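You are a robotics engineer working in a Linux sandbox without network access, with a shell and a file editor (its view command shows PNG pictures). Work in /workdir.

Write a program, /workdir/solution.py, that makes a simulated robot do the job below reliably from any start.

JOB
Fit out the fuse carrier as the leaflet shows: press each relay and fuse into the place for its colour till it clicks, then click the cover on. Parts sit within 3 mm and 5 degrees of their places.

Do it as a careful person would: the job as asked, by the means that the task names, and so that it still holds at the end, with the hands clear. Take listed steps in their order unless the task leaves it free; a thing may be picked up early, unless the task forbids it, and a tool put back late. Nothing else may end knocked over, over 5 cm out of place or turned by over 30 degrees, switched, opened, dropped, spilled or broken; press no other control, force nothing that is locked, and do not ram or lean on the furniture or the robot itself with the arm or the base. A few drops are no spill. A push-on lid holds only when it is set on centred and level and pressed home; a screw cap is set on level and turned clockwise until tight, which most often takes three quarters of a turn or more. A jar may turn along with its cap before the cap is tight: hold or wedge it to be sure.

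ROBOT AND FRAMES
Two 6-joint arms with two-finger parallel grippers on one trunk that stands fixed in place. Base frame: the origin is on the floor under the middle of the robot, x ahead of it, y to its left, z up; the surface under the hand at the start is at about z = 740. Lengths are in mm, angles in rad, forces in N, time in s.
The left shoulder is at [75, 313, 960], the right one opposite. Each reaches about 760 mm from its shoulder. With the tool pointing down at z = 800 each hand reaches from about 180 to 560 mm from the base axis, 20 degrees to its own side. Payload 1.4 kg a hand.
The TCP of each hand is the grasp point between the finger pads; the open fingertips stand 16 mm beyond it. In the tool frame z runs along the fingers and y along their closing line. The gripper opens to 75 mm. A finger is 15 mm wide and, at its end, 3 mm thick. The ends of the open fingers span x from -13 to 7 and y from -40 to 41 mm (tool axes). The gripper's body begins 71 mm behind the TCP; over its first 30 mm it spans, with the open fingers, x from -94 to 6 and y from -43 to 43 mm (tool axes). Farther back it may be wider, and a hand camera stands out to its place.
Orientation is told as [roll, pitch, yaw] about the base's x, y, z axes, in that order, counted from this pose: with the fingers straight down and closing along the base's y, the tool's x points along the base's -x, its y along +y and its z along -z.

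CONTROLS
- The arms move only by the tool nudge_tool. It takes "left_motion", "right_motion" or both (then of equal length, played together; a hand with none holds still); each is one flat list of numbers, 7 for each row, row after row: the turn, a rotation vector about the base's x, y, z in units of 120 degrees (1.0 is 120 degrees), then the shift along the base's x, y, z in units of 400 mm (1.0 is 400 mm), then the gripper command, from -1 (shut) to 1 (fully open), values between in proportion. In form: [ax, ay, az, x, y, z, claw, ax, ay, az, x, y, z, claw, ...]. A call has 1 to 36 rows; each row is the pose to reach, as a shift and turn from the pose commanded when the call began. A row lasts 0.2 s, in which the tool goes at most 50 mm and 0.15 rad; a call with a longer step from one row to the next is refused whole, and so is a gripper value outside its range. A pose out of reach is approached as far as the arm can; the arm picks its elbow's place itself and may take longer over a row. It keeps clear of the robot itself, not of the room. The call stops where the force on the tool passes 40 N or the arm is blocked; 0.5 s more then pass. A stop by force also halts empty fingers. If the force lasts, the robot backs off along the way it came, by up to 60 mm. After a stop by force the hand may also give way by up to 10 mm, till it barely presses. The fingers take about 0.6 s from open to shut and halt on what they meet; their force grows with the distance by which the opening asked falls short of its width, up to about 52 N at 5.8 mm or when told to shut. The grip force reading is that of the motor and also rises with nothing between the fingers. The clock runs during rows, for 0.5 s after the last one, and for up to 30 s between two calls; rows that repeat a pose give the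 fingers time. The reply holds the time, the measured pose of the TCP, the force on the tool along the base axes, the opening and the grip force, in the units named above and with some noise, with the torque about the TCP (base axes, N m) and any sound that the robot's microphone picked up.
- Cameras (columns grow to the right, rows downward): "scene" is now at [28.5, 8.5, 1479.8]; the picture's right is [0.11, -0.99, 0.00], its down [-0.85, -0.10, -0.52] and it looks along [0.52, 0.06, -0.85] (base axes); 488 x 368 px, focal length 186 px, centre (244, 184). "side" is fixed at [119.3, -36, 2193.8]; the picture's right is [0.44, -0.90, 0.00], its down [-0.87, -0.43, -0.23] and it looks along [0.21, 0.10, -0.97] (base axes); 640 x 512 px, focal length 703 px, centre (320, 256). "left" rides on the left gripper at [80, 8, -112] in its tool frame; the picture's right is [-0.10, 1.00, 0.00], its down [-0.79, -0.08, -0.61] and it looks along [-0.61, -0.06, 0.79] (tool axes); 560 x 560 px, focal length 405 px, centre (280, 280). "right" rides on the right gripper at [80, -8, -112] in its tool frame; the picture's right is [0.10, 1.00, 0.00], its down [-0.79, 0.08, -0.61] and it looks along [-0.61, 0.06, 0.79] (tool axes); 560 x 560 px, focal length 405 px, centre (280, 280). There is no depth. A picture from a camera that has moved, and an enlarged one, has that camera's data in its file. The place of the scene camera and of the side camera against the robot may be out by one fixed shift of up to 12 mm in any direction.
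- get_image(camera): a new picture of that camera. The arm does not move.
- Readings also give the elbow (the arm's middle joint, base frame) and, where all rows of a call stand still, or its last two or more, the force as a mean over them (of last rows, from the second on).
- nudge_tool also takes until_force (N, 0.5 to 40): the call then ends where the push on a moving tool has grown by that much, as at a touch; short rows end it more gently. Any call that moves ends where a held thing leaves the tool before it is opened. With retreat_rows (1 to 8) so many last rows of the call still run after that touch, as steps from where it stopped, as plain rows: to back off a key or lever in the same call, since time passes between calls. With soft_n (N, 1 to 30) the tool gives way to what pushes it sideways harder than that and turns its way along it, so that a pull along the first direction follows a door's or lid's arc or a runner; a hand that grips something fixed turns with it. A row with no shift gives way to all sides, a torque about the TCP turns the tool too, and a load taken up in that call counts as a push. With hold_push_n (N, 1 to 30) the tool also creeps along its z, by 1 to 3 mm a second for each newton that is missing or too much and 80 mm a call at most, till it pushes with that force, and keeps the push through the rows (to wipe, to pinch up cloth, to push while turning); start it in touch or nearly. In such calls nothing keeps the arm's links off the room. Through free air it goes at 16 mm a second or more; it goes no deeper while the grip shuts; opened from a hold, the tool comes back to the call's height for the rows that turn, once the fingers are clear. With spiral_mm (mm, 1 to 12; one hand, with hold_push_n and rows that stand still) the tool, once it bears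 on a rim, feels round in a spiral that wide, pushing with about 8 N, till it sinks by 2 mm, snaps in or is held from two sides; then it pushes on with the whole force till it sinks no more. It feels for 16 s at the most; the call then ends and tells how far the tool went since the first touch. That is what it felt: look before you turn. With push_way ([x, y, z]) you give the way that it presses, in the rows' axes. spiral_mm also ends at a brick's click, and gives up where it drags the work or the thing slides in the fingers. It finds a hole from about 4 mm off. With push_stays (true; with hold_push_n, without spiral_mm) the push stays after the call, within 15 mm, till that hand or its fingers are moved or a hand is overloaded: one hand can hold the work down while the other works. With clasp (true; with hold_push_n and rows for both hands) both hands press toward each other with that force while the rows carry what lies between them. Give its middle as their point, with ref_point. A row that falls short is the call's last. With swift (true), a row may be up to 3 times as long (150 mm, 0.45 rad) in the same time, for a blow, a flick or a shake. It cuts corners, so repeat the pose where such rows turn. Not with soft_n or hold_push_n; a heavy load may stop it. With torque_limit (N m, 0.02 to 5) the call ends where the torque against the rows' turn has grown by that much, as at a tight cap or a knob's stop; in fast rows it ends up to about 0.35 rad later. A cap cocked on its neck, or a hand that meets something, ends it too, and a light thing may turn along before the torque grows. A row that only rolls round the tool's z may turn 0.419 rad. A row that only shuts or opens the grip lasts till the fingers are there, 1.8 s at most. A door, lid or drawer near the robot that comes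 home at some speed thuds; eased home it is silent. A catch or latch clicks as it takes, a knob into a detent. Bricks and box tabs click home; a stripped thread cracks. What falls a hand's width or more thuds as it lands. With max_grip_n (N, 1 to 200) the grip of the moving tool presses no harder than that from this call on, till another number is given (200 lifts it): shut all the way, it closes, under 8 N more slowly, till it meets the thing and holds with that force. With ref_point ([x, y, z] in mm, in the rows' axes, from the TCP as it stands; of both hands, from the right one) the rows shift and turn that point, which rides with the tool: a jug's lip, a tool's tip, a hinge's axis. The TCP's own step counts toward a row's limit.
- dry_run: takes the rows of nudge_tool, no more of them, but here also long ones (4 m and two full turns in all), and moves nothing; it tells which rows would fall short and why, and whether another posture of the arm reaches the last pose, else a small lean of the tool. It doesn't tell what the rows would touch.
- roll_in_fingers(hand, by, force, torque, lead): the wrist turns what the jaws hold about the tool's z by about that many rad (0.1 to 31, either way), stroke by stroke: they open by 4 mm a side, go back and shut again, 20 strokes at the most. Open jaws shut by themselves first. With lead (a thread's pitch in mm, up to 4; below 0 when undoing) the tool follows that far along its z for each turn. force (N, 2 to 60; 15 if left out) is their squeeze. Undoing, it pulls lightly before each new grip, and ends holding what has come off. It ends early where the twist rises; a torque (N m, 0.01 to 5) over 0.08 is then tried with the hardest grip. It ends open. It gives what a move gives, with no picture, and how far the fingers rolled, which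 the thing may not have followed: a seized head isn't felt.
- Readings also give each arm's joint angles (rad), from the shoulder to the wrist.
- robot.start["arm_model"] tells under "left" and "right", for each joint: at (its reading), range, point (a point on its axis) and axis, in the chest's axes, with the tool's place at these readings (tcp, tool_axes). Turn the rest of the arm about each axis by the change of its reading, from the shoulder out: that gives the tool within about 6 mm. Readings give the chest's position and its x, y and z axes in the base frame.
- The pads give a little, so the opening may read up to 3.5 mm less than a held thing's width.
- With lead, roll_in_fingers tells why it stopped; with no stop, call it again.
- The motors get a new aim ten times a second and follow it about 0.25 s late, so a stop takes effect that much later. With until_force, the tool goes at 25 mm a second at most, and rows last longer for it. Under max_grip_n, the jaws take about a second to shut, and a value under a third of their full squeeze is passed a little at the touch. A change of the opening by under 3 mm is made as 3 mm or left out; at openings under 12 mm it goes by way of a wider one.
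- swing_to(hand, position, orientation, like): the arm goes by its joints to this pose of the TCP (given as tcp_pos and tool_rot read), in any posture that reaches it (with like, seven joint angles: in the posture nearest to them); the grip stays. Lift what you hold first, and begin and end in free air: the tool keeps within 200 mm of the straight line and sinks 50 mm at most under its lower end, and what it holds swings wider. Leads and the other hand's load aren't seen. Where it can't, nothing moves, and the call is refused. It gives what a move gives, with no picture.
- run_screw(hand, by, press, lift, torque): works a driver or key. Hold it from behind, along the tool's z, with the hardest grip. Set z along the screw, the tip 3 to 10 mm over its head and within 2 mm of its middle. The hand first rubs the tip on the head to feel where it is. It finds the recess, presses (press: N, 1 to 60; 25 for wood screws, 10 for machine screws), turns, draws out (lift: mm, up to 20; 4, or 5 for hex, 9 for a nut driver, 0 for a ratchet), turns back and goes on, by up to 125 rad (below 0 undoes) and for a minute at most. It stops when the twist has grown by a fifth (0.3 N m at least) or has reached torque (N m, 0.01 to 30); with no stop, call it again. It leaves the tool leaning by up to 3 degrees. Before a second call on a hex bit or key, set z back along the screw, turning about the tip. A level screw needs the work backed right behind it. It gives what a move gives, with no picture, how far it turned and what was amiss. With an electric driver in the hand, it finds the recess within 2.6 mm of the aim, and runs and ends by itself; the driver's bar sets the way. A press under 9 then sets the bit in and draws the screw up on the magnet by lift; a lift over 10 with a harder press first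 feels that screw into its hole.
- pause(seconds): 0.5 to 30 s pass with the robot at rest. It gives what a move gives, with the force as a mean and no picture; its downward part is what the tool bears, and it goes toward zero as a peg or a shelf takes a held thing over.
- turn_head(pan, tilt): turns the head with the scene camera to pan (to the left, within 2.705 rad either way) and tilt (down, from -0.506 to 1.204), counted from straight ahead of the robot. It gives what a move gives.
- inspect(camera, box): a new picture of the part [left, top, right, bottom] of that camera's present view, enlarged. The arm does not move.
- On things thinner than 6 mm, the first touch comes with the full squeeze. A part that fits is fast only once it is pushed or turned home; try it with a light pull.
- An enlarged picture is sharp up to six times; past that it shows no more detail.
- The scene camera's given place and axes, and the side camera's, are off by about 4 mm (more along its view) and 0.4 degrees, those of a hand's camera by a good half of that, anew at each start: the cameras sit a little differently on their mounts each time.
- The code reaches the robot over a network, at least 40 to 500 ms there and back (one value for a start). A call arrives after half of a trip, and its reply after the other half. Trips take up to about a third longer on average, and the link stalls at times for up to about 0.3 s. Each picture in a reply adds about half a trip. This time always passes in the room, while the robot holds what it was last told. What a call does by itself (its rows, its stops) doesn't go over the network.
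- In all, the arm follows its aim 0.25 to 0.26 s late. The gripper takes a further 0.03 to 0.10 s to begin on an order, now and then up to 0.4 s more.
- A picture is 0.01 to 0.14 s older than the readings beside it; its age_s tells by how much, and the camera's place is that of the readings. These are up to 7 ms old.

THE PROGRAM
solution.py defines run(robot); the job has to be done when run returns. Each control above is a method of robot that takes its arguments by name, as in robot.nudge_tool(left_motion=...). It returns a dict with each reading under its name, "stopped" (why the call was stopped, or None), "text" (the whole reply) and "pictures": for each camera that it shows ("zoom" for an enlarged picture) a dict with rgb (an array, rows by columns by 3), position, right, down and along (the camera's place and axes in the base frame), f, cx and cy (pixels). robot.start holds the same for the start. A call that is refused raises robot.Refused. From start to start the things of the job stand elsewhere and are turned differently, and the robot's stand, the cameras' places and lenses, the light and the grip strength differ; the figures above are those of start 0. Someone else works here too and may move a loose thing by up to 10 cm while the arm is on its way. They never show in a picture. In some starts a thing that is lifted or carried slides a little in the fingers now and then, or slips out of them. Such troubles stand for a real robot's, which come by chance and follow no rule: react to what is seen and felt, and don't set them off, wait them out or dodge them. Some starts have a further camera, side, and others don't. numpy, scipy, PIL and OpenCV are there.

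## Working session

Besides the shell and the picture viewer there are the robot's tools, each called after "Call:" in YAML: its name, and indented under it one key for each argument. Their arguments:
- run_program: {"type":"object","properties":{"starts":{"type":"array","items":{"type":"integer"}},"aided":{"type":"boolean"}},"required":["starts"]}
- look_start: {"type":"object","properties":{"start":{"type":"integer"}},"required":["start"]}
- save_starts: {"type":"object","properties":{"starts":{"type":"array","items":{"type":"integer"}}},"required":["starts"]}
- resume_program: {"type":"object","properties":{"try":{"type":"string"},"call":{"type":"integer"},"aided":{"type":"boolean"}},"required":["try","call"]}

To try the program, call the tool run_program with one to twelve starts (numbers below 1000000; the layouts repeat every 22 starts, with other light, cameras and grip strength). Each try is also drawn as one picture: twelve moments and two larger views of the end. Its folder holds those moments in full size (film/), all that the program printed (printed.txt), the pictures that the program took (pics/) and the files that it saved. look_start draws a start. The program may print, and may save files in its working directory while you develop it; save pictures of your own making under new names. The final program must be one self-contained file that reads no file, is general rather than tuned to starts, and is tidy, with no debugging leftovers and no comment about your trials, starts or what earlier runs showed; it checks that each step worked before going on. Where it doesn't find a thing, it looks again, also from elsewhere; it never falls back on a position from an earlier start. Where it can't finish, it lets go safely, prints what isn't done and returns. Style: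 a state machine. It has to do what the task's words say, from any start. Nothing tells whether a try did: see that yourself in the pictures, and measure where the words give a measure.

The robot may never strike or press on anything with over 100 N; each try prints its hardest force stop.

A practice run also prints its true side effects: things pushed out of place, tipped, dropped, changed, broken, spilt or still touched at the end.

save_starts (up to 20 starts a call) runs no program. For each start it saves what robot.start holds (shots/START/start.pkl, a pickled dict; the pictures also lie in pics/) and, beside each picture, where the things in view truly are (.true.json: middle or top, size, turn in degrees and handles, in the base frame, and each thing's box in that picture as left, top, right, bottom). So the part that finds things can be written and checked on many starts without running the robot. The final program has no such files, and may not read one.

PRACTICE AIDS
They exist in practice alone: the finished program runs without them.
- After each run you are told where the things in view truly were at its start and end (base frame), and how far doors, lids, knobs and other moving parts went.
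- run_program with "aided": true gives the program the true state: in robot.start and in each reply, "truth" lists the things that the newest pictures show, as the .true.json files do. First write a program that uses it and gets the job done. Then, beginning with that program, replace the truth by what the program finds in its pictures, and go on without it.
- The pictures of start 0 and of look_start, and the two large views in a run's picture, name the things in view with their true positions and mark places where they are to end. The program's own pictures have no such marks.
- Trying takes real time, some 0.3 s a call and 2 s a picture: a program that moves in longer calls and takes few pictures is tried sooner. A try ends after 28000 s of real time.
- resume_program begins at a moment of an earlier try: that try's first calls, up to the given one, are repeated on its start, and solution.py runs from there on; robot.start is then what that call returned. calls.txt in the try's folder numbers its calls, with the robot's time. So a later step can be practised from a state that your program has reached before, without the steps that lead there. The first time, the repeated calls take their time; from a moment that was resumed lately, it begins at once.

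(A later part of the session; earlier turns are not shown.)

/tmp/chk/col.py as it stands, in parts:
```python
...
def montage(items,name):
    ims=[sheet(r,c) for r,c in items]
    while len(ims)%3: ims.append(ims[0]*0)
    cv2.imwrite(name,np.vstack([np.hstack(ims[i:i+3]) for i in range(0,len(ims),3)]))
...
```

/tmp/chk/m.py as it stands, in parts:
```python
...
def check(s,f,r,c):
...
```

View /workdir/v/colours_070.png

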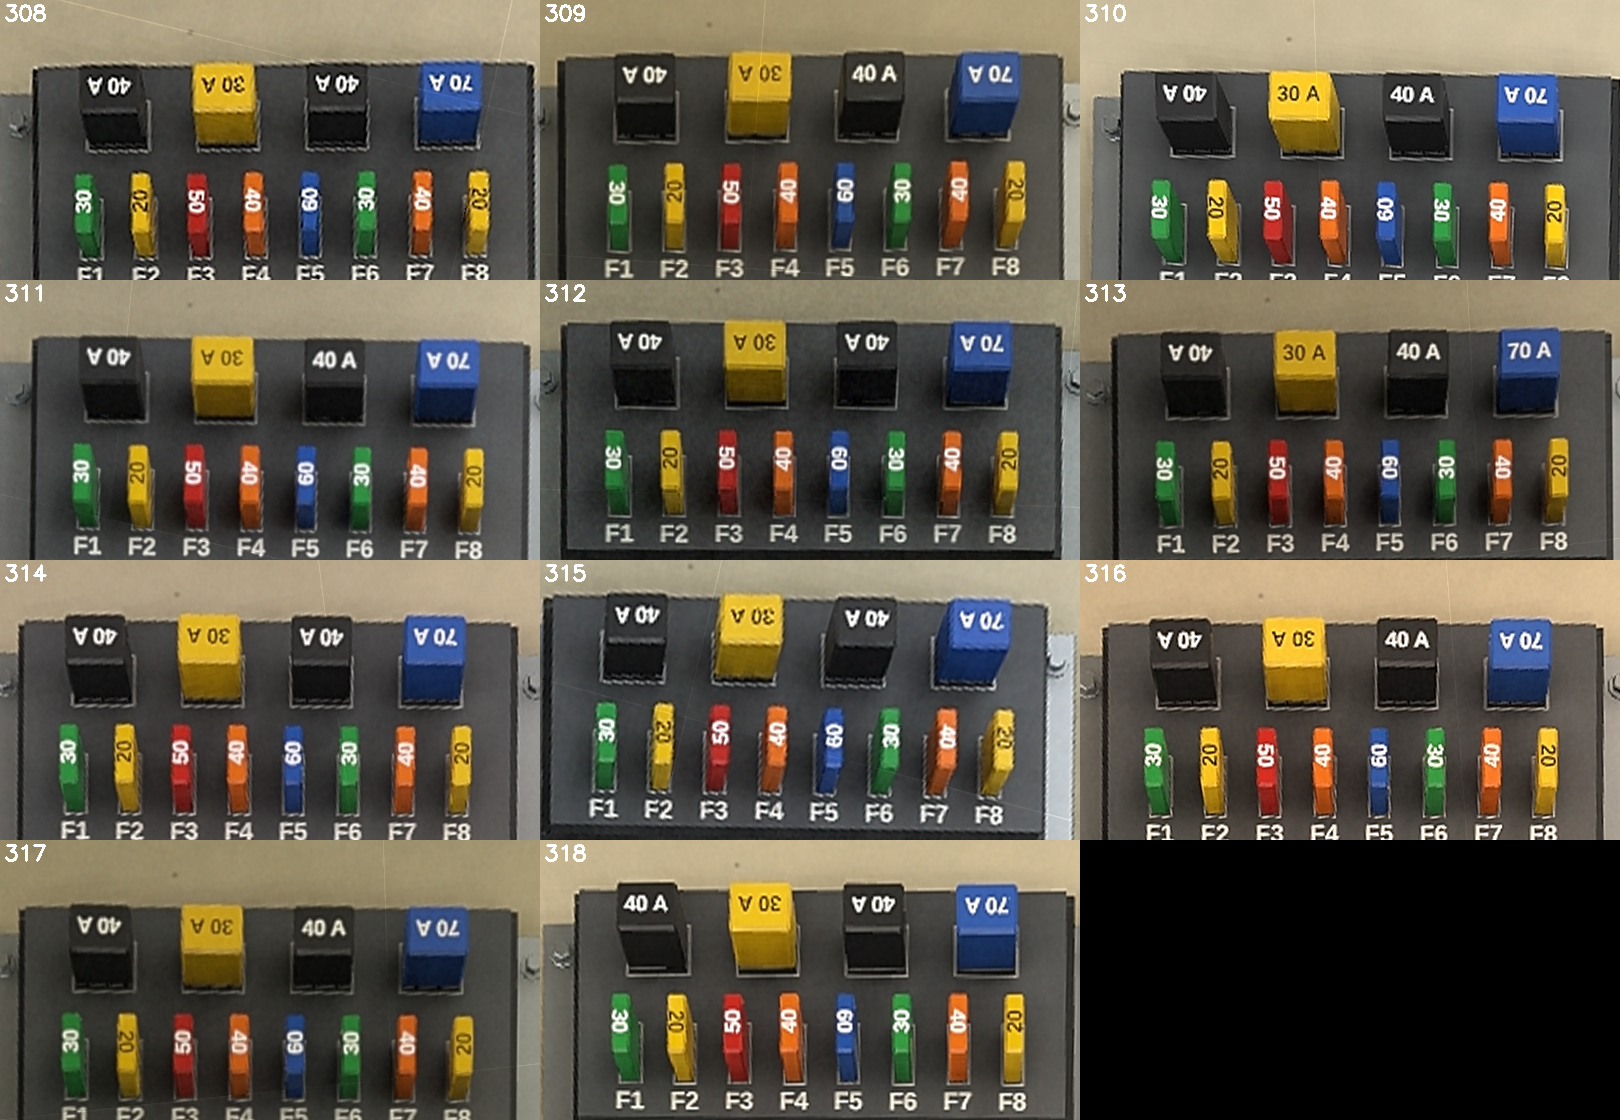

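Call:
run_program:
  starts: [319,320,321,322,323,324,325,326,327,328,329]

```text
start 319: the program ran to its end; ended at 1495 s after 1044 calls; force stops 0; side effects: none; picture: runs/071_start319/film.png
truly, at the start (base frame, mm): blade fuse middle [264.0, 271.0, 744.0], turned 112.0 degrees; blade fuse middle [337.0, 360.0, 744.0], turned 62.0 degrees; blade fuse middle [342.0, 292.0, 744.0], turned -23.0 degrees; blade fuse middle [509.0, 437.0, 744.0], turned -144.0 degrees; blade fuse middle [586.0, 164.0, 744.0], turned 148.0 degrees; blade fuse middle [342.0, 161.0, 744.0], turned -143.0 degrees; blade fuse middle [590.0, 103.0, 744.0], turned -40.0 degrees; blade fuse middle [627.0, 31.0, 744.0], turned 110.0 degrees; relay middle [407.0, -281.0, 752.0], turned -173.0 degrees; relay middle [336.0, -164.0, 752.0], turned -101.0 degrees; relay middle [501.0, -160.0, 754.0], turned -11.0 degrees; relay middle [576.0, -152.0, 755.0], turned 72.0 degrees; fuse cover middle [697.0, -327.0, 773.0], turned 47.0 degrees; fuse rack middle [456.0, 278.0, 750.0], turned -84.0 degrees; relay rack middle [484.0, -293.0, 750.0], turned -84.0 degrees
truly, at the end (base frame, mm): blade fuse middle [489.0, -33.0, 785.0], turned 96.0 degrees; blade fuse middle [477.0, 79.0, 785.0], turned -84.0 degrees; blade fuse middle [480.0, 51.0, 785.0], turned 96.0 degrees; blade fuse middle [483.0, 23.0, 785.0], turned 96.0 degrees; blade fuse middle [486.0, -5.0, 785.0], turned 96.0 degrees; blade fuse middle [474.0, 107.0, 785.0], turned 96.0 degrees; blade fuse middle [492.0, -60.0, 785.0], turned -84.0 degrees; blade fuse middle [495.0, -88.0, 785.0], turned 96.0 degrees; relay middle [528.0, 99.0, 789.0], turned 97.0 degrees; relay middle [534.0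, 43.0, 789.0], turned 96.0 degrees; relay middle [540.0, -13.0, 789.0], turned 97.0 degrees; relay middle [546.0, -69.0, 789.0], turned -84.0 degrees; fuse cover middle [510.0, 12.0, 806.0], turned 96.0 degrees
Done: all relays and fuses and the cover are home.
Setbacks on the way: K2: the thing isn't where it was; F7: the thing is out of reach.

start 320: the program ran to its end; ended at 1886 s after 1083 calls; force stops 0; side effects: none; picture: runs/071_start320/film.png
truly, at the start (base frame, mm): blade fuse middle [345.0, 168.0, 744.0], turned 1.0 degrees; blade fuse middle [327.0, 2.0, 744.0], turned 106.0 degrees; blade fuse middle [344.0, 88.0, 744.0], turned -56.0 degrees; blade fuse middle [390.0, -151.0, 744.0], turned 21.0 degrees; blade fuse middle [483.0, 340.0, 744.0], turned 36.0 degrees; blade fuse middle [582.0, 166.0, 744.0], turned -87.0 degrees; blade fuse middle [681.0, 315.0, 744.0], turned -73.0 degrees; blade fuse middle [396.0, 35.0, 744.0], turned -4.0 degrees; relay middle [550.0, -268.0, 752.0], turned 86.0 degrees; relay middle [441.0, -249.0, 756.0], turned -18.0 degrees; relay middle [607.0, -263.0, 752.0], turned -97.0 degrees; relay middle [507.0, -298.0, 752.0], turned 113.0 degrees; fuse cover middle [648.0, -456.0, 773.0], turned 16.0 degrees; relay rack middle [413.0, -384.0, 750.0], turned -95.0 degrees; fuse rack middle [499.0, 181.0, 750.0], turned -95.0 degrees
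truly, at the end (base frame, mm): blade fuse middle [483.0, 10.0, 785.0], turned 85.0 degrees; blade fuse middle [465.0, -185.0, 785.0], turned 85.0 degrees; blade fuse middle [477.0, -46.0, 785.0], turned 85.0 degrees; blade fuse middle [475.0, -74.0, 785.0], turned 85.0 degrees; blade fuse middle [472.0, -102.0, 785.0], turned 85.0 degrees; blade fuse middle [470.0, -130.0, 785.0], turned 85.0 degrees; blade fuse middle [468.0, -157.0, 785.0], turned -95.0 degrees; blade fuse middle [480.0, -18.0, 785.0], turned -95.0 degrees; relay middle [524.0, -120.0, 789.0], turned 85.0 degrees; relay middle [529.0, -65.0, 789.0], turned 85.0 degrees; relay middle [534.0, -9.0, 789.0], turned -95.0 degrees; relay middle [519.0, -176.0, 789.0], turned 85.0 degrees; fuse cover middle [500.0, -90.0, 806.0], turned 85.0 degrees; relay rack middle [413.0, -384.0, 750.0], turned -95.0 degrees
Done: all relays and fuses and the cover are home.
Setbacks on the way: K2: the part has slid in the fingers; K3: the thing isn't where it was; K3: stopped in row 6 (left hand): the held thing left the tool; the commanded pose is now the measured one; F7: no clear path; F7: the part has slid in the fingers.

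start 321: the program ran to its end; ended at 1660 s after 1027 calls; force stops 0; side effects: none; picture: runs/071_start321/film.png
truly, at the start (base frame, mm): blade fuse middle [224.0, 414.0, 744.0], turned 117.0 degrees; blade fuse middle [588.0, 303.0, 744.0], turned -70.0 degrees; blade fuse middle [581.0, 246.0, 744.0], turned 21.0 degrees; blade fuse middle [291.0, 248.0, 744.0], turned -110.0 degrees; blade fuse middle [377.0, 521.0, 744.0], turned 79.0 degrees; blade fuse middle [505.0, 358.0, 744.0], turned -113.0 degrees; blade fuse middle [244.0, 190.0, 744.0], turned 75.0 degrees; blade fuse middle [328.0, 53.0, 744.0], turned -89.0 degrees; relay middle [563.0, -177.0, 752.0], turned -88.0 degrees; relay middle [595.0, -261.0, 752.0], turned 172.0 degrees; relay middle [379.0, -224.0, 752.0], turned -35.0 degrees; relay middle [589.0, 174.0, 752.0], turned -123.0 degrees; fuse cover middle [708.0, -108.0, 773.0], turned -68.0 degrees; fuse rack middle [390.0, 389.0, 750.0], turned -76.0 degrees; relay rack middle [493.0, -173.0, 750.0], turned -76.0 degrees; leaflet middle [740.0, 297.0, 873.0], turned -80.0 degrees
truly, at the end (base frame, mm): blade fuse middle [464.0, 86.0, 785.0], turned 104.0 degrees; blade fuse middle [478.0, 31.0, 785.0], turned -76.0 degrees; blade fuse middle [444.0, 167.0, 785.0], turned 104.0 degrees; blade fuse middle [451.0, 140.0, 785.0], turned 104.0 degrees; blade fuse middle [458.0, 113.0, 785.0], turned -76.0 degrees; blade fuse middle [431.0, 221.0, 785.0], turned 104.0 degrees; blade fuse middle [471.0, 59.0, 785.0], turned -76.0 degrees; blade fuse middle [438.0, 194.0, 785.0], turned 104.0 degrees; relay middle [512.0, 112.0, 789.0], turned -76.0 degrees; relay middle [499.0, 166.0, 789.0], turned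 104.0 degrees; relay middle [485.0, 221.0, 789.0], turned 104.0 degrees; relay middle [526.0, 58.0, 789.0], turned 102.0 degrees; fuse cover middle [479.0, 133.0, 806.0], turned -76.0 degrees; fuse rack middle [390.0, 389.0, 750.0], turned -76.0 degrees
Done: all relays and fuses and the cover are home.
Setbacks on the way: F3: the thing isn't where it was; F6: the arm can't go there.

start 322: the program ran to its end; ended at 1845 s after 1091 calls; force stops 1, the hardest at 40 N; side effects: none; picture: runs/071_start322/film.png
truly, at the start (base frame, mm): blade fuse middle [554.0, 31.0, 744.0], turned -145.0 degrees; blade fuse middle [338.0, 9.0, 744.0], turned -41.0 degrees; blade fuse middle [610.0, -202.0, 744.0], turned 40.0 degrees; blade fuse middle [319.0, -117.0, 744.0], turned -154.0 degrees; blade fuse middle [677.0, 52.0, 744.0], turned -36.0 degrees; blade fuse middle [608.0, -24.0, 748.0], turned -11.0 degrees; blade fuse middle [426.0, 176.0, 744.0], turned 134.0 degrees; blade fuse middle [368.0, 86.0, 744.0], turned -78.0 degrees; relay middle [670.0, -389.0, 752.0], turned 174.0 degrees; relay middle [307.0, -401.0, 752.0], turned -6.0 degrees; relay middle [623.0, -537.0, 752.0], turned 61.0 degrees; relay middle [300.0, -205.0, 752.0], turned -15.0 degrees; fuse cover middle [489.0, -456.0, 773.0], turned -98.0 degrees; relay rack middle [383.0, -420.0, 750.0], turned -101.0 degrees; fuse rack middle [531.0, 136.0, 750.0], turned -101.0 degrees
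truly, at the end (base frame, mm): blade fuse middle [495.0, -37.0, 785.0], turned 79.0 degrees; blade fuse middle [456.0, -229.0, 785.0], turned 79.0 degrees; blade fuse middle [484.0, -92.0, 785.0], turned -101.0 degrees; blade fuse middle [479.0, -119.0, 785.0], turned 79.0 degrees; blade fuse middle [473.0, -147.0, 785.0], turned 79.0 degrees; blade fuse middle [468.0, -174.0, 785.0], turned 79.0 degrees; blade fuse middle [462.0, -201.0, 785.0], turned -101.0 degrees; blade fuse middle [490.0, -64.0, 785.0], turned 79.0 degrees; relay middle [522.0, -171.0, 789.0], turned 79.0 degrees; relay middle [533.0, -116.0, 789.0], turned 79.0 degrees; relay middle [544.0, -61.0, 789.0], turned 79.0 degrees; relay middle [511.0, -226.0, 789.0], turned 79.0 degrees; fuse cover middle [501.0, -138.0, 806.0], turned 79.0 degrees; relay rack middle [383.0, -420.0, 750.0], turned -101.0 degrees
Done: all relays and fuses and the cover are home.
Setbacks on the way: F1: stopped in row 6 (left hand): the force on the tool passed its limit at 40 N (the readings are from after the stop); the commanded pose is now the measured one.

start 323: the program ran to its end; ended at 1893 s after 1123 calls; force stops 0; side effects: none; picture: runs/071_start323/film.png
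truly, at the start (base frame, mm): blade fuse middle [299.0, 386.0, 744.0], turned -118.0 degrees; blade fuse middle [484.0, 339.0, 750.0], turned 99.0 degrees; blade fuse middle [309.0, 167.0, 744.0], turned -141.0 degrees; blade fuse middle [551.0, 374.0, 744.0], turned -145.0 degrees; blade fuse middle [332.0, 560.0, 744.0], turned 90.0 degrees; blade fuse middle [393.0, 334.0, 748.0], turned 99.0 degrees; blade fuse middle [545.0, 438.0, 744.0], turned -114.0 degrees; blade fuse middle [565.0, 279.0, 744.0], turned -11.0 degrees; relay middle [611.0, 129.0, 752.0], turned 46.0 degrees; relay middle [309.0, 104.0, 752.0], turned 65.0 degrees; relay middle [302.0, -105.0, 752.0], turned -75.0 degrees; relay middle [382.0, -17.0, 752.0], turned 36.0 degrees; fuse cover middle [687.0, -144.0, 773.0], turned 54.0 degrees; fuse rack middle [415.0, 440.0, 750.0], turned -81.0 degrees; relay rack middle [472.0, -128.0, 750.0], turned -81.0 degrees
truly, at the end (base frame, mm): blade fuse middle [441.0, 271.0, 785.0], turned -81.0 degrees; blade fuse middle [473.0, 77.0, 785.0], turned -81.0 degrees; blade fuse middle [450.0, 215.0, 785.0], turned -81.0 degrees; blade fuse middle [455.0, 188.0, 785.0], turned -81.0 degrees; blade fuse middle [460.0, 160.0, 785.0], turned -81.0 degrees; blade fuse middle [464.0, 132.0, 785.0], turned -81.0 degrees; blade fuse middle [469.0, 105.0, 785.0], turned 99.0 degrees; blade fuse middle [446.0, 243.0, 785.0], turned -81.0 degrees; relay middle [496.0, 265.0, 789.0], turned -81.0 degrees; relay middle [505.0, 210.0, 789.0], turned -80.0 degrees; relay middle [514.0, 155.0, 789.0], turned 100.0 degrees; relay middle [523.0, 99.0, 789.0], turned 99.0 degrees; fuse cover middle [483.0, 178.0, 806.0], turned 99.0 degrees; fuse rack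 middle [415.0, 440.0, 750.0], turned -81.0 degrees
Done: all relays and fuses and the cover are home.
Setbacks on the way: K1: the thing isn't where it was; K2: stopped in row 30 (right hand): the held thing left the tool; the commanded pose is now the measured one.

start 324: the program ran to its end; ended at 1979 s after 1120 calls; force stops 0; side effects: none; picture: runs/071_start324/film.png
truly, at the start (base frame, mm): blade fuse middle [666.0, 364.0, 744.0], turned -20.0 degrees; blade fuse middle [367.0, 202.0, 744.0], turned -162.0 degrees; blade fuse middle [453.0, 49.0, 744.0], turned -127.0 degrees; blade fuse middle [384.0, -41.0, 744.0], turned -176.0 degrees; blade fuse middle [633.0, -43.0, 747.0], turned -1.0 degrees; blade fuse middle [334.0, 61.0, 744.0], turned -25.0 degrees; blade fuse middle [522.0, 187.0, 749.0], turned 89.0 degrees; blade fuse middle [674.0, 39.0, 744.0], turned -129.0 degrees; relay middle [579.0, -388.0, 758.0], turned 2.0 degrees; relay middle [406.0, -114.0, 752.0], turned -144.0 degrees; relay middle [403.0, -334.0, 752.0], turned -72.0 degrees; relay middle [425.0, 151.0, 752.0], turned -173.0 degrees; fuse cover middle [760.0, -352.0, 773.0], turned 74.0 degrees; fuse rack middle [525.0, 296.0, 750.0], turned -91.0 degrees; relay rack middle [553.0, -268.0, 750.0], turned -59.0 degrees
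truly, at the end (base frame, mm): blade fuse middle [517.0, -16.0, 785.0], turned -91.0 degrees; blade fuse middle [520.0, 96.0, 785.0], turned -91.0 degrees; blade fuse middle [519.0, 68.0, 785.0], turned 89.0 degrees; blade fuse middle [519.0, 40.0, 785.0], turned 89.0 degrees; blade fuse middle [518.0, 12.0, 785.0], turned -91.0 degrees; blade fuse middle [520.0, 124.0, 785.0], turned -91.0 degrees; blade fuse middle [517.0, -44.0, 785.0], turned -91.0 degrees; blade fuse middle [517.0, -72.0, 785.0], turned -91.0 degrees; relay middle [571.0, -3.0, 789.0], turned 89.0 degrees; relay middle [572.0, 53.0, 789.0], turned 89.0 degrees; relay middle [573.0, 109.0, 789.0], turned -91.0 degrees; relay middle [570.0, -59.0, 789.0], turned 90.0 degrees; fuse cover middle [544.0, 26.0, 806.0], turned 88.0 degrees
Done: all relays and fuses and the cover are home.
Setbacks on the way: K3: the thing isn't where it was.

start 325: the program ran to its end; ended at 1896 s after 1174 calls; force stops 0; side effects: none; picture: runs/071_start325/film.png
truly, at the start (base frame, mm): blade fuse middle [512.0, 273.0, 744.0], turned 91.0 degrees; blade fuse middle [546.0, 32.0, 750.0], turned -120.0 degrees; blade fuse middle [381.0, -93.0, 744.0], turned 73.0 degrees; blade fuse middle [403.0, 8.0, 744.0], turned -132.0 degrees; blade fuse middle [305.0, 59.0, 744.0], turned 72.0 degrees; blade fuse middle [656.0, 19.0, 744.0], turned 176.0 degrees; blade fuse middle [353.0, 38.0, 744.0], turned 79.0 degrees; blade fuse middle [628.0, -45.0, 744.0], turned -71.0 degrees; relay middle [541.0, -209.0, 755.0], turned 177.0 degrees; relay middle [256.0, -264.0, 752.0], turned -132.0 degrees; relay middle [325.0, -554.0, 752.0], turned 32.0 degrees; relay middle [331.0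, -177.0, 752.0], turned -60.0 degrees; fuse cover middle [497.0, -493.0, 773.0], turned 72.0 degrees; relay rack middle [351.0, -388.0, 750.0], turned -102.0 degrees; fuse rack middle [506.0, 161.0, 750.0], turned -102.0 degrees
truly, at the end (base frame, mm): blade fuse middle [469.0, -7.0, 785.0], turned 78.0 degrees; blade fuse middle [428.0, -198.0, 785.0], turned -102.0 degrees; blade fuse middle [457.0, -61.0, 785.0], turned 78.0 degrees; blade fuse middle [433.0, -171.0, 785.0], turned 78.0 degrees; blade fuse middle [445.0, -116.0, 785.0], turned 78.0 degrees; blade fuse middle [439.0, -144.0, 785.0], turned -102.0 degrees; blade fuse middle [451.0, -89.0, 785.0], turned 78.0 degrees; blade fuse middle [462.0, -34.0, 785.0], turned -102.0 degrees; relay middle [517.0, -31.0, 789.0], turned 78.0 degrees; relay middle [506.0, -86.0, 789.0], turned 78.0 degrees; relay middle [494.0, -141.0, 789.0], turned -102.0 degrees; relay middle [482.0, -196.0, 789.0], turned -102.0 degrees; fuse cover middle [473.0, -108.0, 806.0], turned -102.0 degrees; relay rack middle [351.0, -388.0, 750.0], turned -102.0 degrees
Done: all relays and fuses and the cover are home.
Setbacks on the way: F2: the thing isn't where it was.

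start 326: the program ran to its end; ended at 1415 s after 1027 calls; force stops 0; side effects: none; picture: runs/071_start326/film.png
truly, at the start (base frame, mm): blade fuse middle [340.0, 30.0, 744.0], turned -117.0 degrees; blade fuse middle [563.0, 288.0, 744.0], turned 162.0 degrees; blade fuse middle [616.0, 203.0, 744.0], turned -139.0 degrees; blade fuse middle [424.0, 35.0, 748.0], turned -179.0 degrees; blade fuse middle [463.0, 161.0, 744.0], turned 25.0 degrees; blade fuse middle [592.0, 364.0, 744.0], turned -127.0 degrees; blade fuse middle [331.0, 247.0, 744.0], turned -136.0 degrees; blade fuse middle [637.0, 58.0, 744.0], turned -120.0 degrees; relay middle [345.0, -41.0, 752.0], turned 84.0 degrees; relay middle [372.0, -412.0, 752.0], turned -7.0 degrees; relay middle [351.0, -217.0, 752.0], turned 57.0 degrees; relay middle [352.0, 90.0, 752.0], turned 73.0 degrees; fuse cover middle [680.0, -366.0, 773.0], turned 104.0 degrees; relay rack middle [452.0, -313.0, 750.0], turned -89.0 degrees; fuse rack middle [475.0, 258.0, 750.0], turned -89.0 degrees
truly, at the end (base frame, mm): blade fuse middle [478.0, 86.0, 785.0], turned 91.0 degrees; blade fuse middle [482.0, -110.0, 785.0], turned 91.0 degrees; blade fuse middle [479.0, 30.0, 785.0], turned 91.0 degrees; blade fuse middle [481.0, -82.0, 785.0], turned -89.0 degrees; blade fuse middle [480.0, -26.0, 785.0], turned 91.0 degrees; blade fuse middle [481.0, -54.0, 785.0], turned -89.0 degrees; blade fuse middle [479.0, 2.0, 785.0], turned 91.0 degrees; blade fuse middle [478.0, 58.0, 785.0], turned 91.0 degrees; relay middle [533.0, -39.0, 789.0], turned 91.0 degrees; relay middle [532.0, 17.0, 789.0], turned 91.0 degrees; relay middle [531.0, 73.0, 789.0], turned 92.0 degrees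; relay middle [534.0, -95.0, 789.0], turned 91.0 degrees; fuse cover middle [505.0, -12.0, 806.0], turned 91.0 degrees; relay rack middle [452.0, -313.0, 750.0], turned -89.0 degrees
Done: all relays and fuses and the cover are home.

start 327: the program ran to its end; ended at 1481 s after 1005 calls; force stops 0; side effects: none; picture: runs/071_start327/film.png
truly, at the start (base frame, mm): blade fuse middle [256.0, 165.0, 744.0], turned -134.0 degrees; blade fuse middle [252.0, 341.0, 744.0], turned -142.0 degrees; blade fuse middle [616.0, 218.0, 744.0], turned 11.0 degrees; blade fuse middle [529.0, 297.0, 750.0], turned 34.0 degrees; blade fuse middle [593.0, 307.0, 744.0], turned -24.0 degrees; blade fuse middle [587.0, 443.0, 744.0], turned -126.0 degrees; blade fuse middle [321.0, 307.0, 744.0], turned 114.0 degrees; blade fuse middle [474.0, 565.0, 744.0], turned -47.0 degrees; relay middle [322.0, 184.0, 752.0], turned 29.0 degrees; relay middle [344.0, -299.0, 752.0], turned 98.0 degrees; relay middle [248.0, -134.0, 752.0], turned 128.0 degrees; relay middle [437.0, -335.0, 752.0], turned 156.0 degrees; fuse cover middle [690.0, -245.0, 773.0], turned -173.0 degrees; relay rack middle [455.0, -165.0, 750.0], turned -84.0 degrees; fuse rack middle [426.0, 406.0, 750.0], turned -84.0 degrees
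truly, at the end (base frame, mm): blade fuse middle [460.0, 96.0, 785.0], turned -84.0 degrees; blade fuse middle [466.0, 40.0, 785.0], turned -84.0 degrees; blade fuse middle [451.0, 179.0, 785.0], turned 96.0 degrees; blade fuse middle [463.0, 68.0, 785.0], turned 96.0 degrees; blade fuse middle [457.0, 123.0, 785.0], turned -84.0 degrees; blade fuse middle [444.0, 235.0, 785.0], turned -84.0 degrees; blade fuse middle [454.0, 151.0, 785.0], turned 96.0 degrees; blade fuse middle [447.0, 207.0, 785.0], turned -84.0 degrees; relay middle [511.0, 115.0, 789.0], turned -83.0 degrees; relay middle [505.0, 171.0, 789.0], turned -84.0 degrees; relay middle [498.0, 226.0, 789.0], turned 97.0 degrees; relay middle [517.0, 60.0, 789.0], turned 96.0 degrees; fuse cover middle [481.0, 140.0, 806.0], turned -83.0 degrees; fuse rack middle [426.0, 406.0, 750.0], turned -84.0 degrees
Done: all relays and fuses and the cover are home.

start 328: the program ran to its end; ended at 1779 s after 1050 calls; force stops 0; side effects: none; picture: runs/071_start328/film.png
truly, at the start (base frame, mm): blade fuse middle [572.0, 214.0, 750.0], turned 10.0 degrees; blade fuse middle [632.0, 157.0, 744.0], turned -53.0 degrees; blade fuse middle [327.0, 36.0, 744.0], turned -165.0 degrees; blade fuse middle [280.0, 266.0, 744.0], turned 130.0 degrees; blade fuse middle [609.0, 300.0, 744.0], turned 91.0 degrees; blade fuse middle [392.0, -40.0, 744.0], turned 58.0 degrees; blade fuse middle [576.0, 282.0, 744.0], turned 170.0 degrees; blade fuse middle [578.0, 371.0, 744.0], turned 58.0 degrees; relay middle [613.0, -396.0, 752.0], turned 37.0 degrees; relay middle [651.0, 25.0, 752.0], turned -73.0 degrees; relay middle [342.0, -362.0, 752.0], turned 89.0 degrees; relay middle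 [367.0, -197.0, 752.0], turned -82.0 degrees; fuse cover middle [724.0, -266.0, 773.0], turned 101.0 degrees; fuse rack middle [454.0, 321.0, 750.0], turned -80.0 degrees; relay rack middle [523.0, -246.0, 750.0], turned -80.0 degrees
truly, at the end (base frame, mm): blade fuse middle [509.0, 14.0, 785.0], turned -80.0 degrees; blade fuse middle [489.0, 125.0, 785.0], turned 100.0 degrees; blade fuse middle [494.0, 97.0, 785.0], turned 100.0 degrees; blade fuse middle [499.0, 69.0, 785.0], turned -80.0 degrees; blade fuse middle [505.0, 42.0, 785.0], turned 100.0 degrees; blade fuse middle [484.0, 152.0, 785.0], turned -80.0 degrees; blade fuse middle [515.0, -13.0, 785.0], turned -80.0 degrees; blade fuse middle [520.0, -41.0, 785.0], turned 100.0 degrees; relay middle [559.0, 38.0, 788.0], turned 101.0 degrees; relay middle [549.0, 93.0, 789.0], turned -79.0 degrees; relay middle [539.0, 148.0, 789.0], turned 101.0 degrees; relay middle [569.0, -17.0, 789.0], turned 101.0 degrees; fuse cover middle [527.0, 60.0, 806.0], turned 100.0 degrees; fuse rack middle [454.0, 321.0, 750.0], turned -80.0 degrees
Done: all relays and fuses and the cover are home.
Setbacks on the way: K3: the part has moved since it was seated.

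start 329: the program ran to its end; ended at 1585 s after 940 calls; force stops 0; side effects: none; picture: runs/071_start329/film.png
truly, at the start (base frame, mm): blade fuse middle [387.0, 204.0, 744.0], turned -6.0 degrees; blade fuse middle [664.0, 344.0, 744.0], turned -29.0 degrees; blade fuse middle [611.0, 364.0, 744.0], turned -81.0 degrees; blade fuse middle [463.0, 140.0, 744.0], turned -64.0 degrees; blade fuse middle [423.0, -10.0, 744.0], turned -145.0 degrees; blade fuse middle [344.0, -10.0, 744.0], turned 161.0 degrees; blade fuse middle [563.0, 131.0, 749.0], turned 82.0 degrees; blade fuse middle [508.0, 156.0, 744.0], turned -109.0 degrees; relay middle [393.0, -201.0, 752.0], turned -158.0 degrees; relay middle [329.0, -91.0, 752.0], turned -155.0 degrees; relay middle [219.0, -287.0, 752.0], turned 134.0 degrees; relay middle [396.0, -91.0, 752.0], turned -47.0 degrees; fuse cover middle [728.0, -408.0, 773.0], turned -79.0 degrees; relay rack middle [433.0, -315.0, 750.0], turned -99.0 degrees; fuse rack middle [553.0, 244.0, 750.0], turned -99.0 degrees
truly, at the end (base frame, mm): blade fuse middle [505.0, -65.0, 785.0], turned 81.0 degrees; blade fuse middle [497.0, -120.0, 785.0], turned -99.0 degrees; blade fuse middle [518.0, 18.0, 785.0], turned 81.0 degrees; blade fuse middle [501.0, -92.0, 785.0], turned 81.0 degrees; blade fuse middle [509.0, -37.0, 785.0], turned 81.0 degrees; blade fuse middle [526.0, 74.0, 785.0], turned -99.0 degrees; blade fuse middle [514.0, -9.0, 785.0], turned 81.0 degrees; blade fuse middle [522.0, 46.0, 785.0], turned 81.0 degrees; relay middle [560.0, -59.0, 789.0], turned 81.0 degrees; relay middle [568.0, -3.0, 789.0], turned 81.0 degrees; relay middle [576.0, 52.0, 789.0], turned 81.0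 degrees; relay middle [551.0, -114.0, 789.0], turned 81.0 degrees; fuse cover middle [537.0, -27.0, 806.0], turned -98.0 degrees; relay rack middle [433.0, -315.0, 750.0], turned -99.0 degrees
Done: all relays and fuses and the cover are home.
```

```bash
cd /tmp/chk && cat > m71.py <<'E'
from m import *
import col
N={
319:([(489,-33,96),(477,79,-84),(480,51,96),(483,23,96),(486,-5,96),(474,107,96),(492,-60,-84),(495,-88,96)],[(528,99,97),(534,43,96),(540,-13,97),(546,-69,-84)],(510,12,96)),
320:([(483,10,85),(465,-185,85),(477,-46,85),(475,-74,85),(472,-102,85),(470,-130,85),(468,-157,-95),(480,-18,-95)],[(524,-120,85),(529,-65,85),(534,-9,-95),(519,-176,85)],(500,-90,85)),
321:([(464,86,104),(478,31,-76),(444,167,104),(451,140,104),(458,113,-76),(431,221,104),(471,59,-76),(438,194,104)],[(512,112,-76),(499,166,104),(485,221,104),(526,58,102)],(479,133,-76)),
322:([(495,-37,79),(456,-229,79),(484,-92,-101),(479,-119,79),(473,-147,79),(468,-174,79),(462,-201,-101),(490,-64,79)],[(522,-171,79),(533,-116,79),(544,-61,79),(511,-226,79)],(501,-138,79)),
323:([(441,271,-81),(473,77,-81),(450,215,-81),(455,188,-81),(460,160,-81),(464,132,-81),(469,105,99),(446,243,-81)],[(496,265,-81),(505,210,-80),(514,155,100),(523,99,99)],(483,178,99)),
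324:([(517,-16,-91),(520,96,-91),(519,68,89),(519,40,89),(518,12,-91),(520,124,-91),(517,-44,-91),(517,-72,-91)],[(571,-3,89),(572,53,89),(573,109,-91),(570,-59,90)],(544,26,88)),
325:([(469,-7,78),(428,-198,-102),(457,-61,78),(433,-171,78),(445,-116,78),(439,-144,-102),(451,-89,78),(462,-34,-102)],[(517,-31,78),(506,-86,78),(494,-141,-102),(482,-196,-102)],(473,-108,-102)),
326:([(478,86,91),(482,-110,91),(479,30,91),(481,-82,-89),(480,-26,91),(481,-54,-89),(479,2,91),(478,58,91)],[(533,-39,91),(532,17,91),(531,73,92),(534,-95,91)],(505,-12,91)),
327:([(460,96,-84),(466,40,-84),(451,179,96),(463,68,96),(457,123,-84),(444,235,-84),(454,151,96),(447,207,-84)],[(511,115,-83),(505,171,-84),(498,226,97),(517,60,96)],(481,140,-83)),
328:([(509,14,-80),(489,125,100),(494,97,100),(499,69,-80),(505,42,100),(484,152,-80),(515,-13,-80),(520,-41,100)],[(559,38,101),(549,93,-79),(539,148,101),(569,-17,101)],(527,60,100)),
329:([(505,-65,81),(497,-120,-99),(518,18,81),(501,-92,81),(509,-37,81),(526,74,-99),(514,-9,81),(522,46,81)],[(560,-59,81),(568,-3,81),(576,52,81),(551,-114,81)],(537,-27,-98)),
}
for s,v in N.items(): check(s,*v)
col.montage([(f'071_start{s}',v[2]) for s,v in N.items()],'/workdir/v/colours_071.png')
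import cv2,glob
ims=[cv2.resize(cv2.imread(sorted(glob.glob(f'/workdir/runs/07[01]_start{s}/film/11_*.png'))[0]),(266,200),interpolation=cv2.INTER_AREA) for s in range(308,330)]
ims+=[ims[0]*0]*2
cv2.imwrite('/workdir/v/ends_071.png',np.vstack([np.hstack(ims[i:i+6]) for i in range(0,24,6)]))
E
python m71.py; cd /workdir; rm -rf __pycache__; cmp solution.py runs/071_start329/solution.py && echo "file unchanged"; grep -n "open(\|pickle\|np.load\|imread\|imwrite\|^import\|^from\|print(" solution.py
ls runs/070_start313/pics | grep png | sort -n | awk -F'[_.]' '$1>125 && $1<900 { if ($1!=p+1 || $2!="zoom") printf " %s:%s", $1, substr($2,1,1); else printf "+"; p=$1}'
```

```text
319 worst offset 0.7 mm, worst turn 0.8 deg, distinct places 13
320 worst offset 0.7 mm, worst turn 0.1 deg, distinct places 13
321 worst offset 0.9 mm, worst turn 2.0 deg, distinct places 13
322 worst offset 0.7 mm, worst turn 0.4 deg, distinct places 13
323 worst offset 0.6 mm, worst turn 0.7 deg, distinct places 13
324 worst offset 1.0 mm, worst turn 1.0 deg, distinct places 13
325 worst offset 0.8 mm, worst turn 0.1 deg, distinct places 13
326 worst offset 1.2 mm, worst turn 0.9 deg, distinct places 13
327 worst offset 0.8 mm, worst turn 0.6 deg, distinct places 13
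328 worst offset 1.0 mm, worst turn 0.5 deg, distinct places 13
329 worst offset 0.6 mm, worst turn 0.6 deg, distinct places 13
file unchanged
10:import contextlib
11:import itertools
12:from collections import Counter
13:from dataclasses import dataclass, field, replace
14:from enum import Enum, auto
16:import cv2
17:import numpy as np
18:from scipy.ndimage import grey_erosion, map_coordinates
19:from scipy.optimize import least_squares
20:from scipy.spatial import ConvexHull
21:from scipy.spatial.distance import cdist
22:from scipy.spatial.transform import Rotation
468:def find_print(view, frame, reach):
485:def match_print(view, frame, reach, hidden):
486:    good, offsets = find_print(view, frame, reach)
496:        return (np.abs(match_print(view, candidate, 1, hidden).misses(candidate)) < 0.3).sum()
501:        matches = match_print(view, frame, reach, hidden)
510:        rival = max((fit_pose(r, [match_print(view, r, 1.5, hidden)], 0.5, r, spread) for r in rivals), key=support)
1433:        return find_print(view, self.carrier, 1.5)[0], due
2122:            print("Done: all relays and fuses and the cover are home.")
2125:            print(f"Not done: {undone}.")
2127:            print(f"Setbacks on the way: {'; '.join(dict.fromkeys(self.setbacks))}.")
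 127:z+ 129:s+++++++++++++++ 148:z 162:s+++++++++++++++ 181:z 189:z 199:s+++++++++++++++ 218:z 231:s+++++++++++++++ 249:z 253:z 254:l 259:s+++++++++++++++ 278:z 281:z 282:l 287:s+++++++++++++++ 306:z 309:z 310:l 313:s+++++++++++++++ 332:z 335:z 336:l 341:s+++++++++++++++ 359:z 363:z 367:s+++++++++++++++ 385:z 389:z 392:z 393:l 396:s+++++++++++++++ 414:z 427:s+++++++++++++++ 445:z 453:z 459:z+ 464:z 472:z 475:r+ 479:z 483:z 491:z 495:z 496:l 506:l+ 510:s+++++++++++++++ 528:z 533:z 545:z 550:z 555:z+ 559:z 567:z 571:z 572:l 578:z 579:l 586:z 587:l 592:z 594:z 604:z 607:r+ 611:s+++++++++++++++ 629:z 632:z 638:z 647:z 651:r+ 655:s+++++++++++++++ 673:z 679:z 683:z 684:r 693:r+ 698:s+++++++++++++++ 716:z 721:z 732:z 738:z 744:z+ 749:z 758:z 762:z 763:r 773:r+ 778:s+++++++++++++++ 796:z 797:r 800:s+++++++++++++++ 818:z 823:z 828:z+ 831:z 838:z 843:z 844:l 851:l+ 855:s+++++++++++++++ 873:z 882:z 887:z+ 890:z 898:z
```

View /workdir/v/colours_071.png

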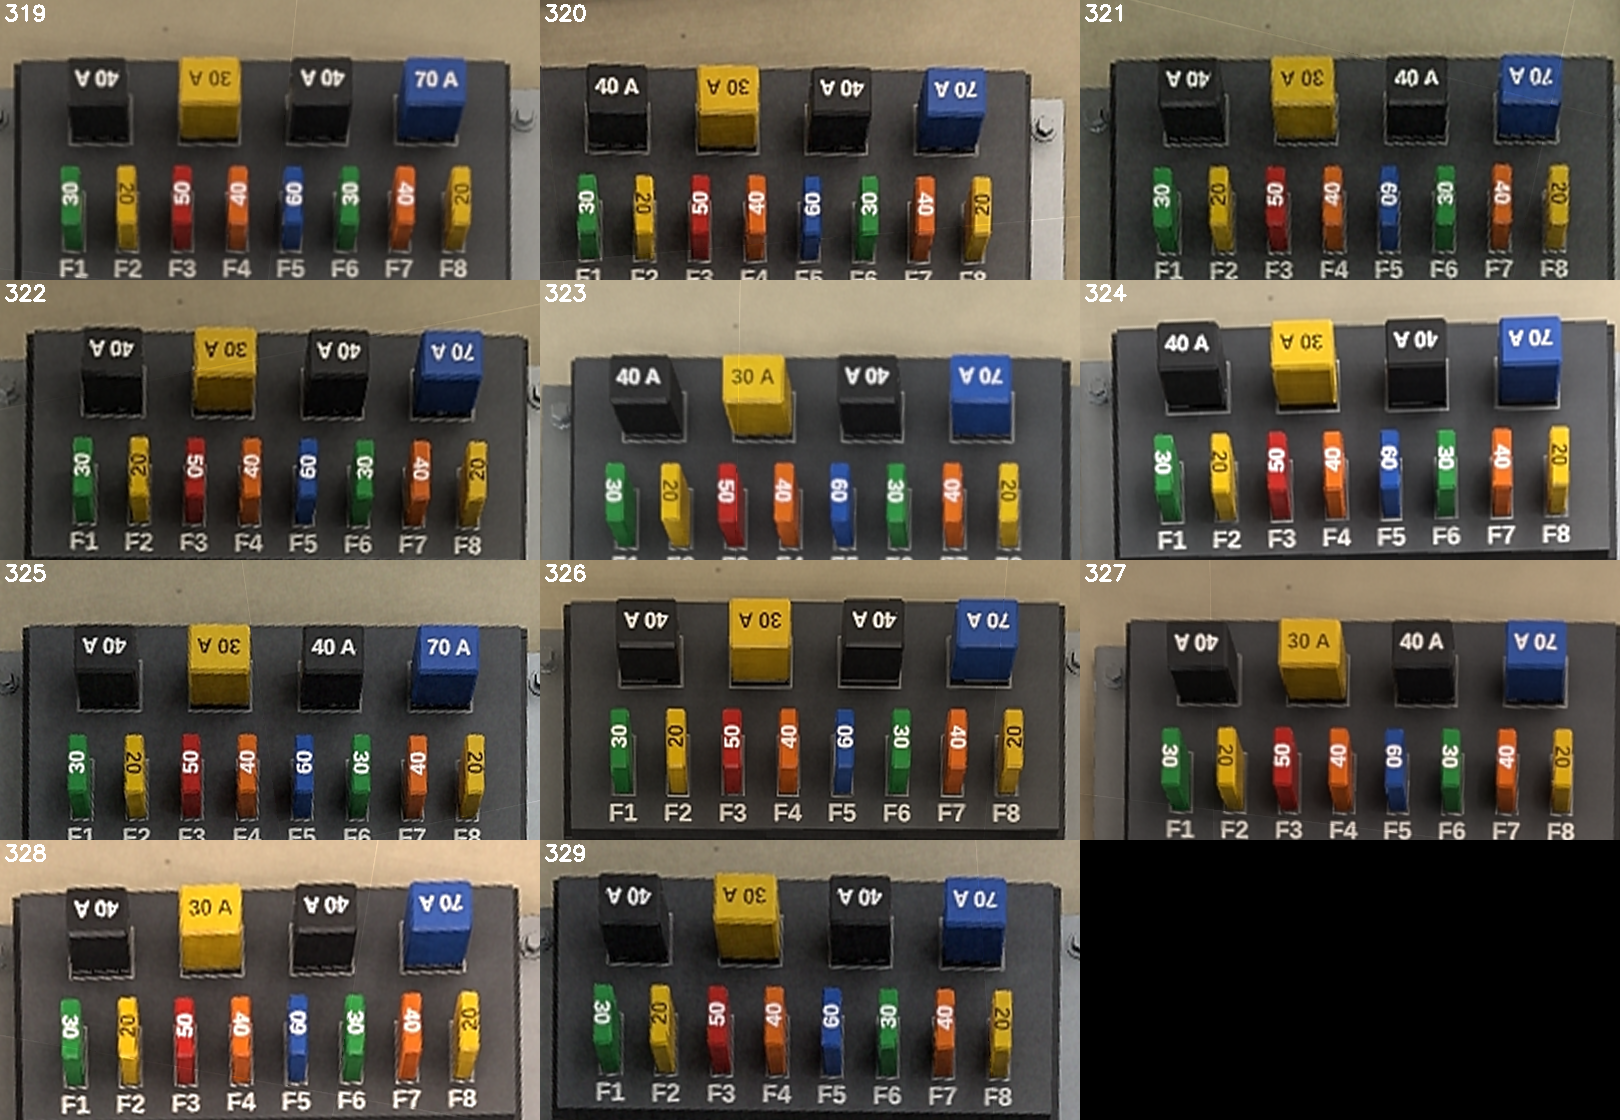

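View /workdir/v/ends_071.png

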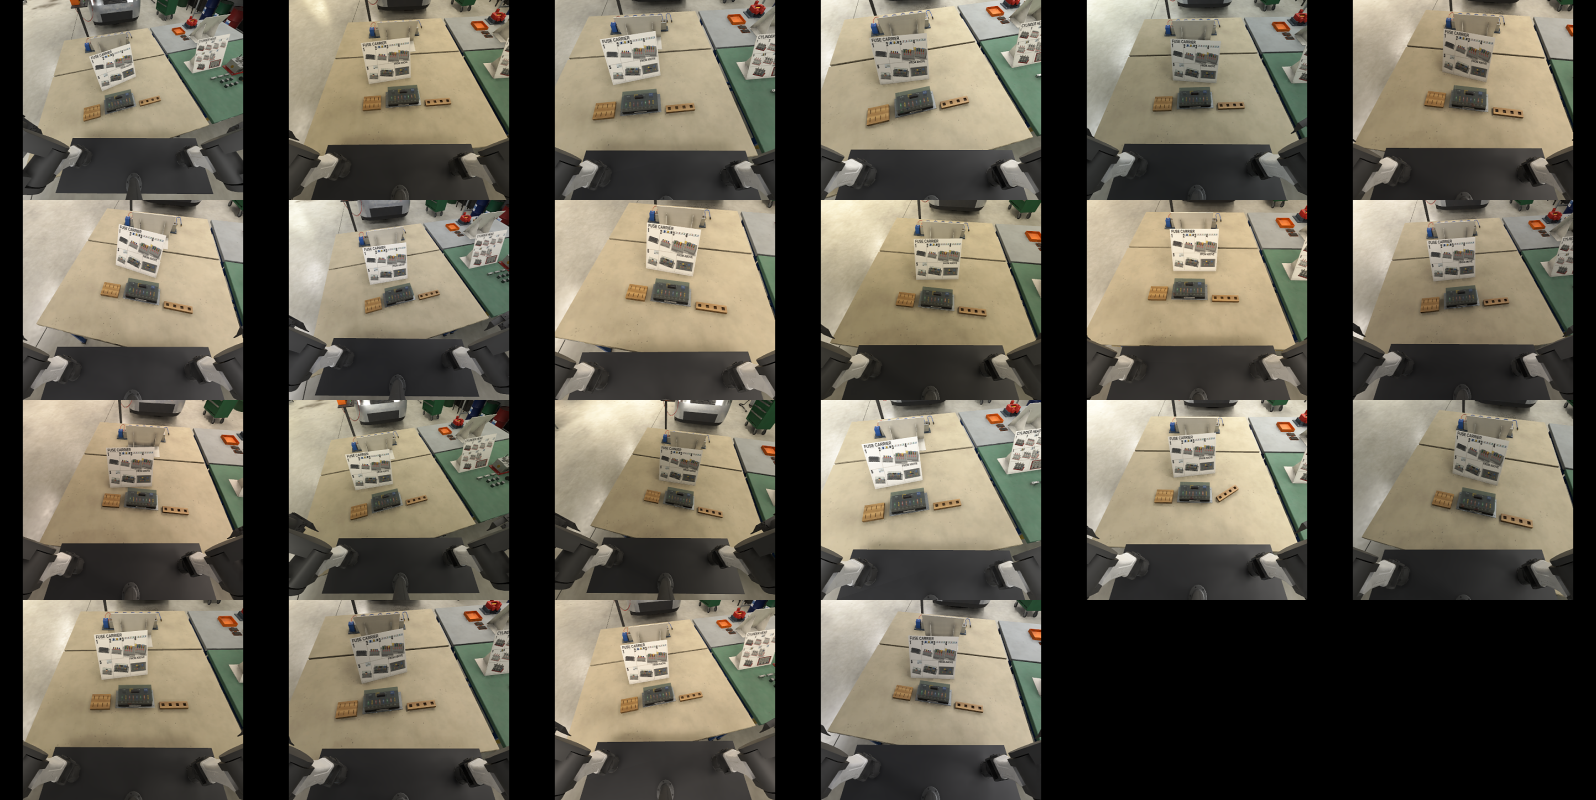

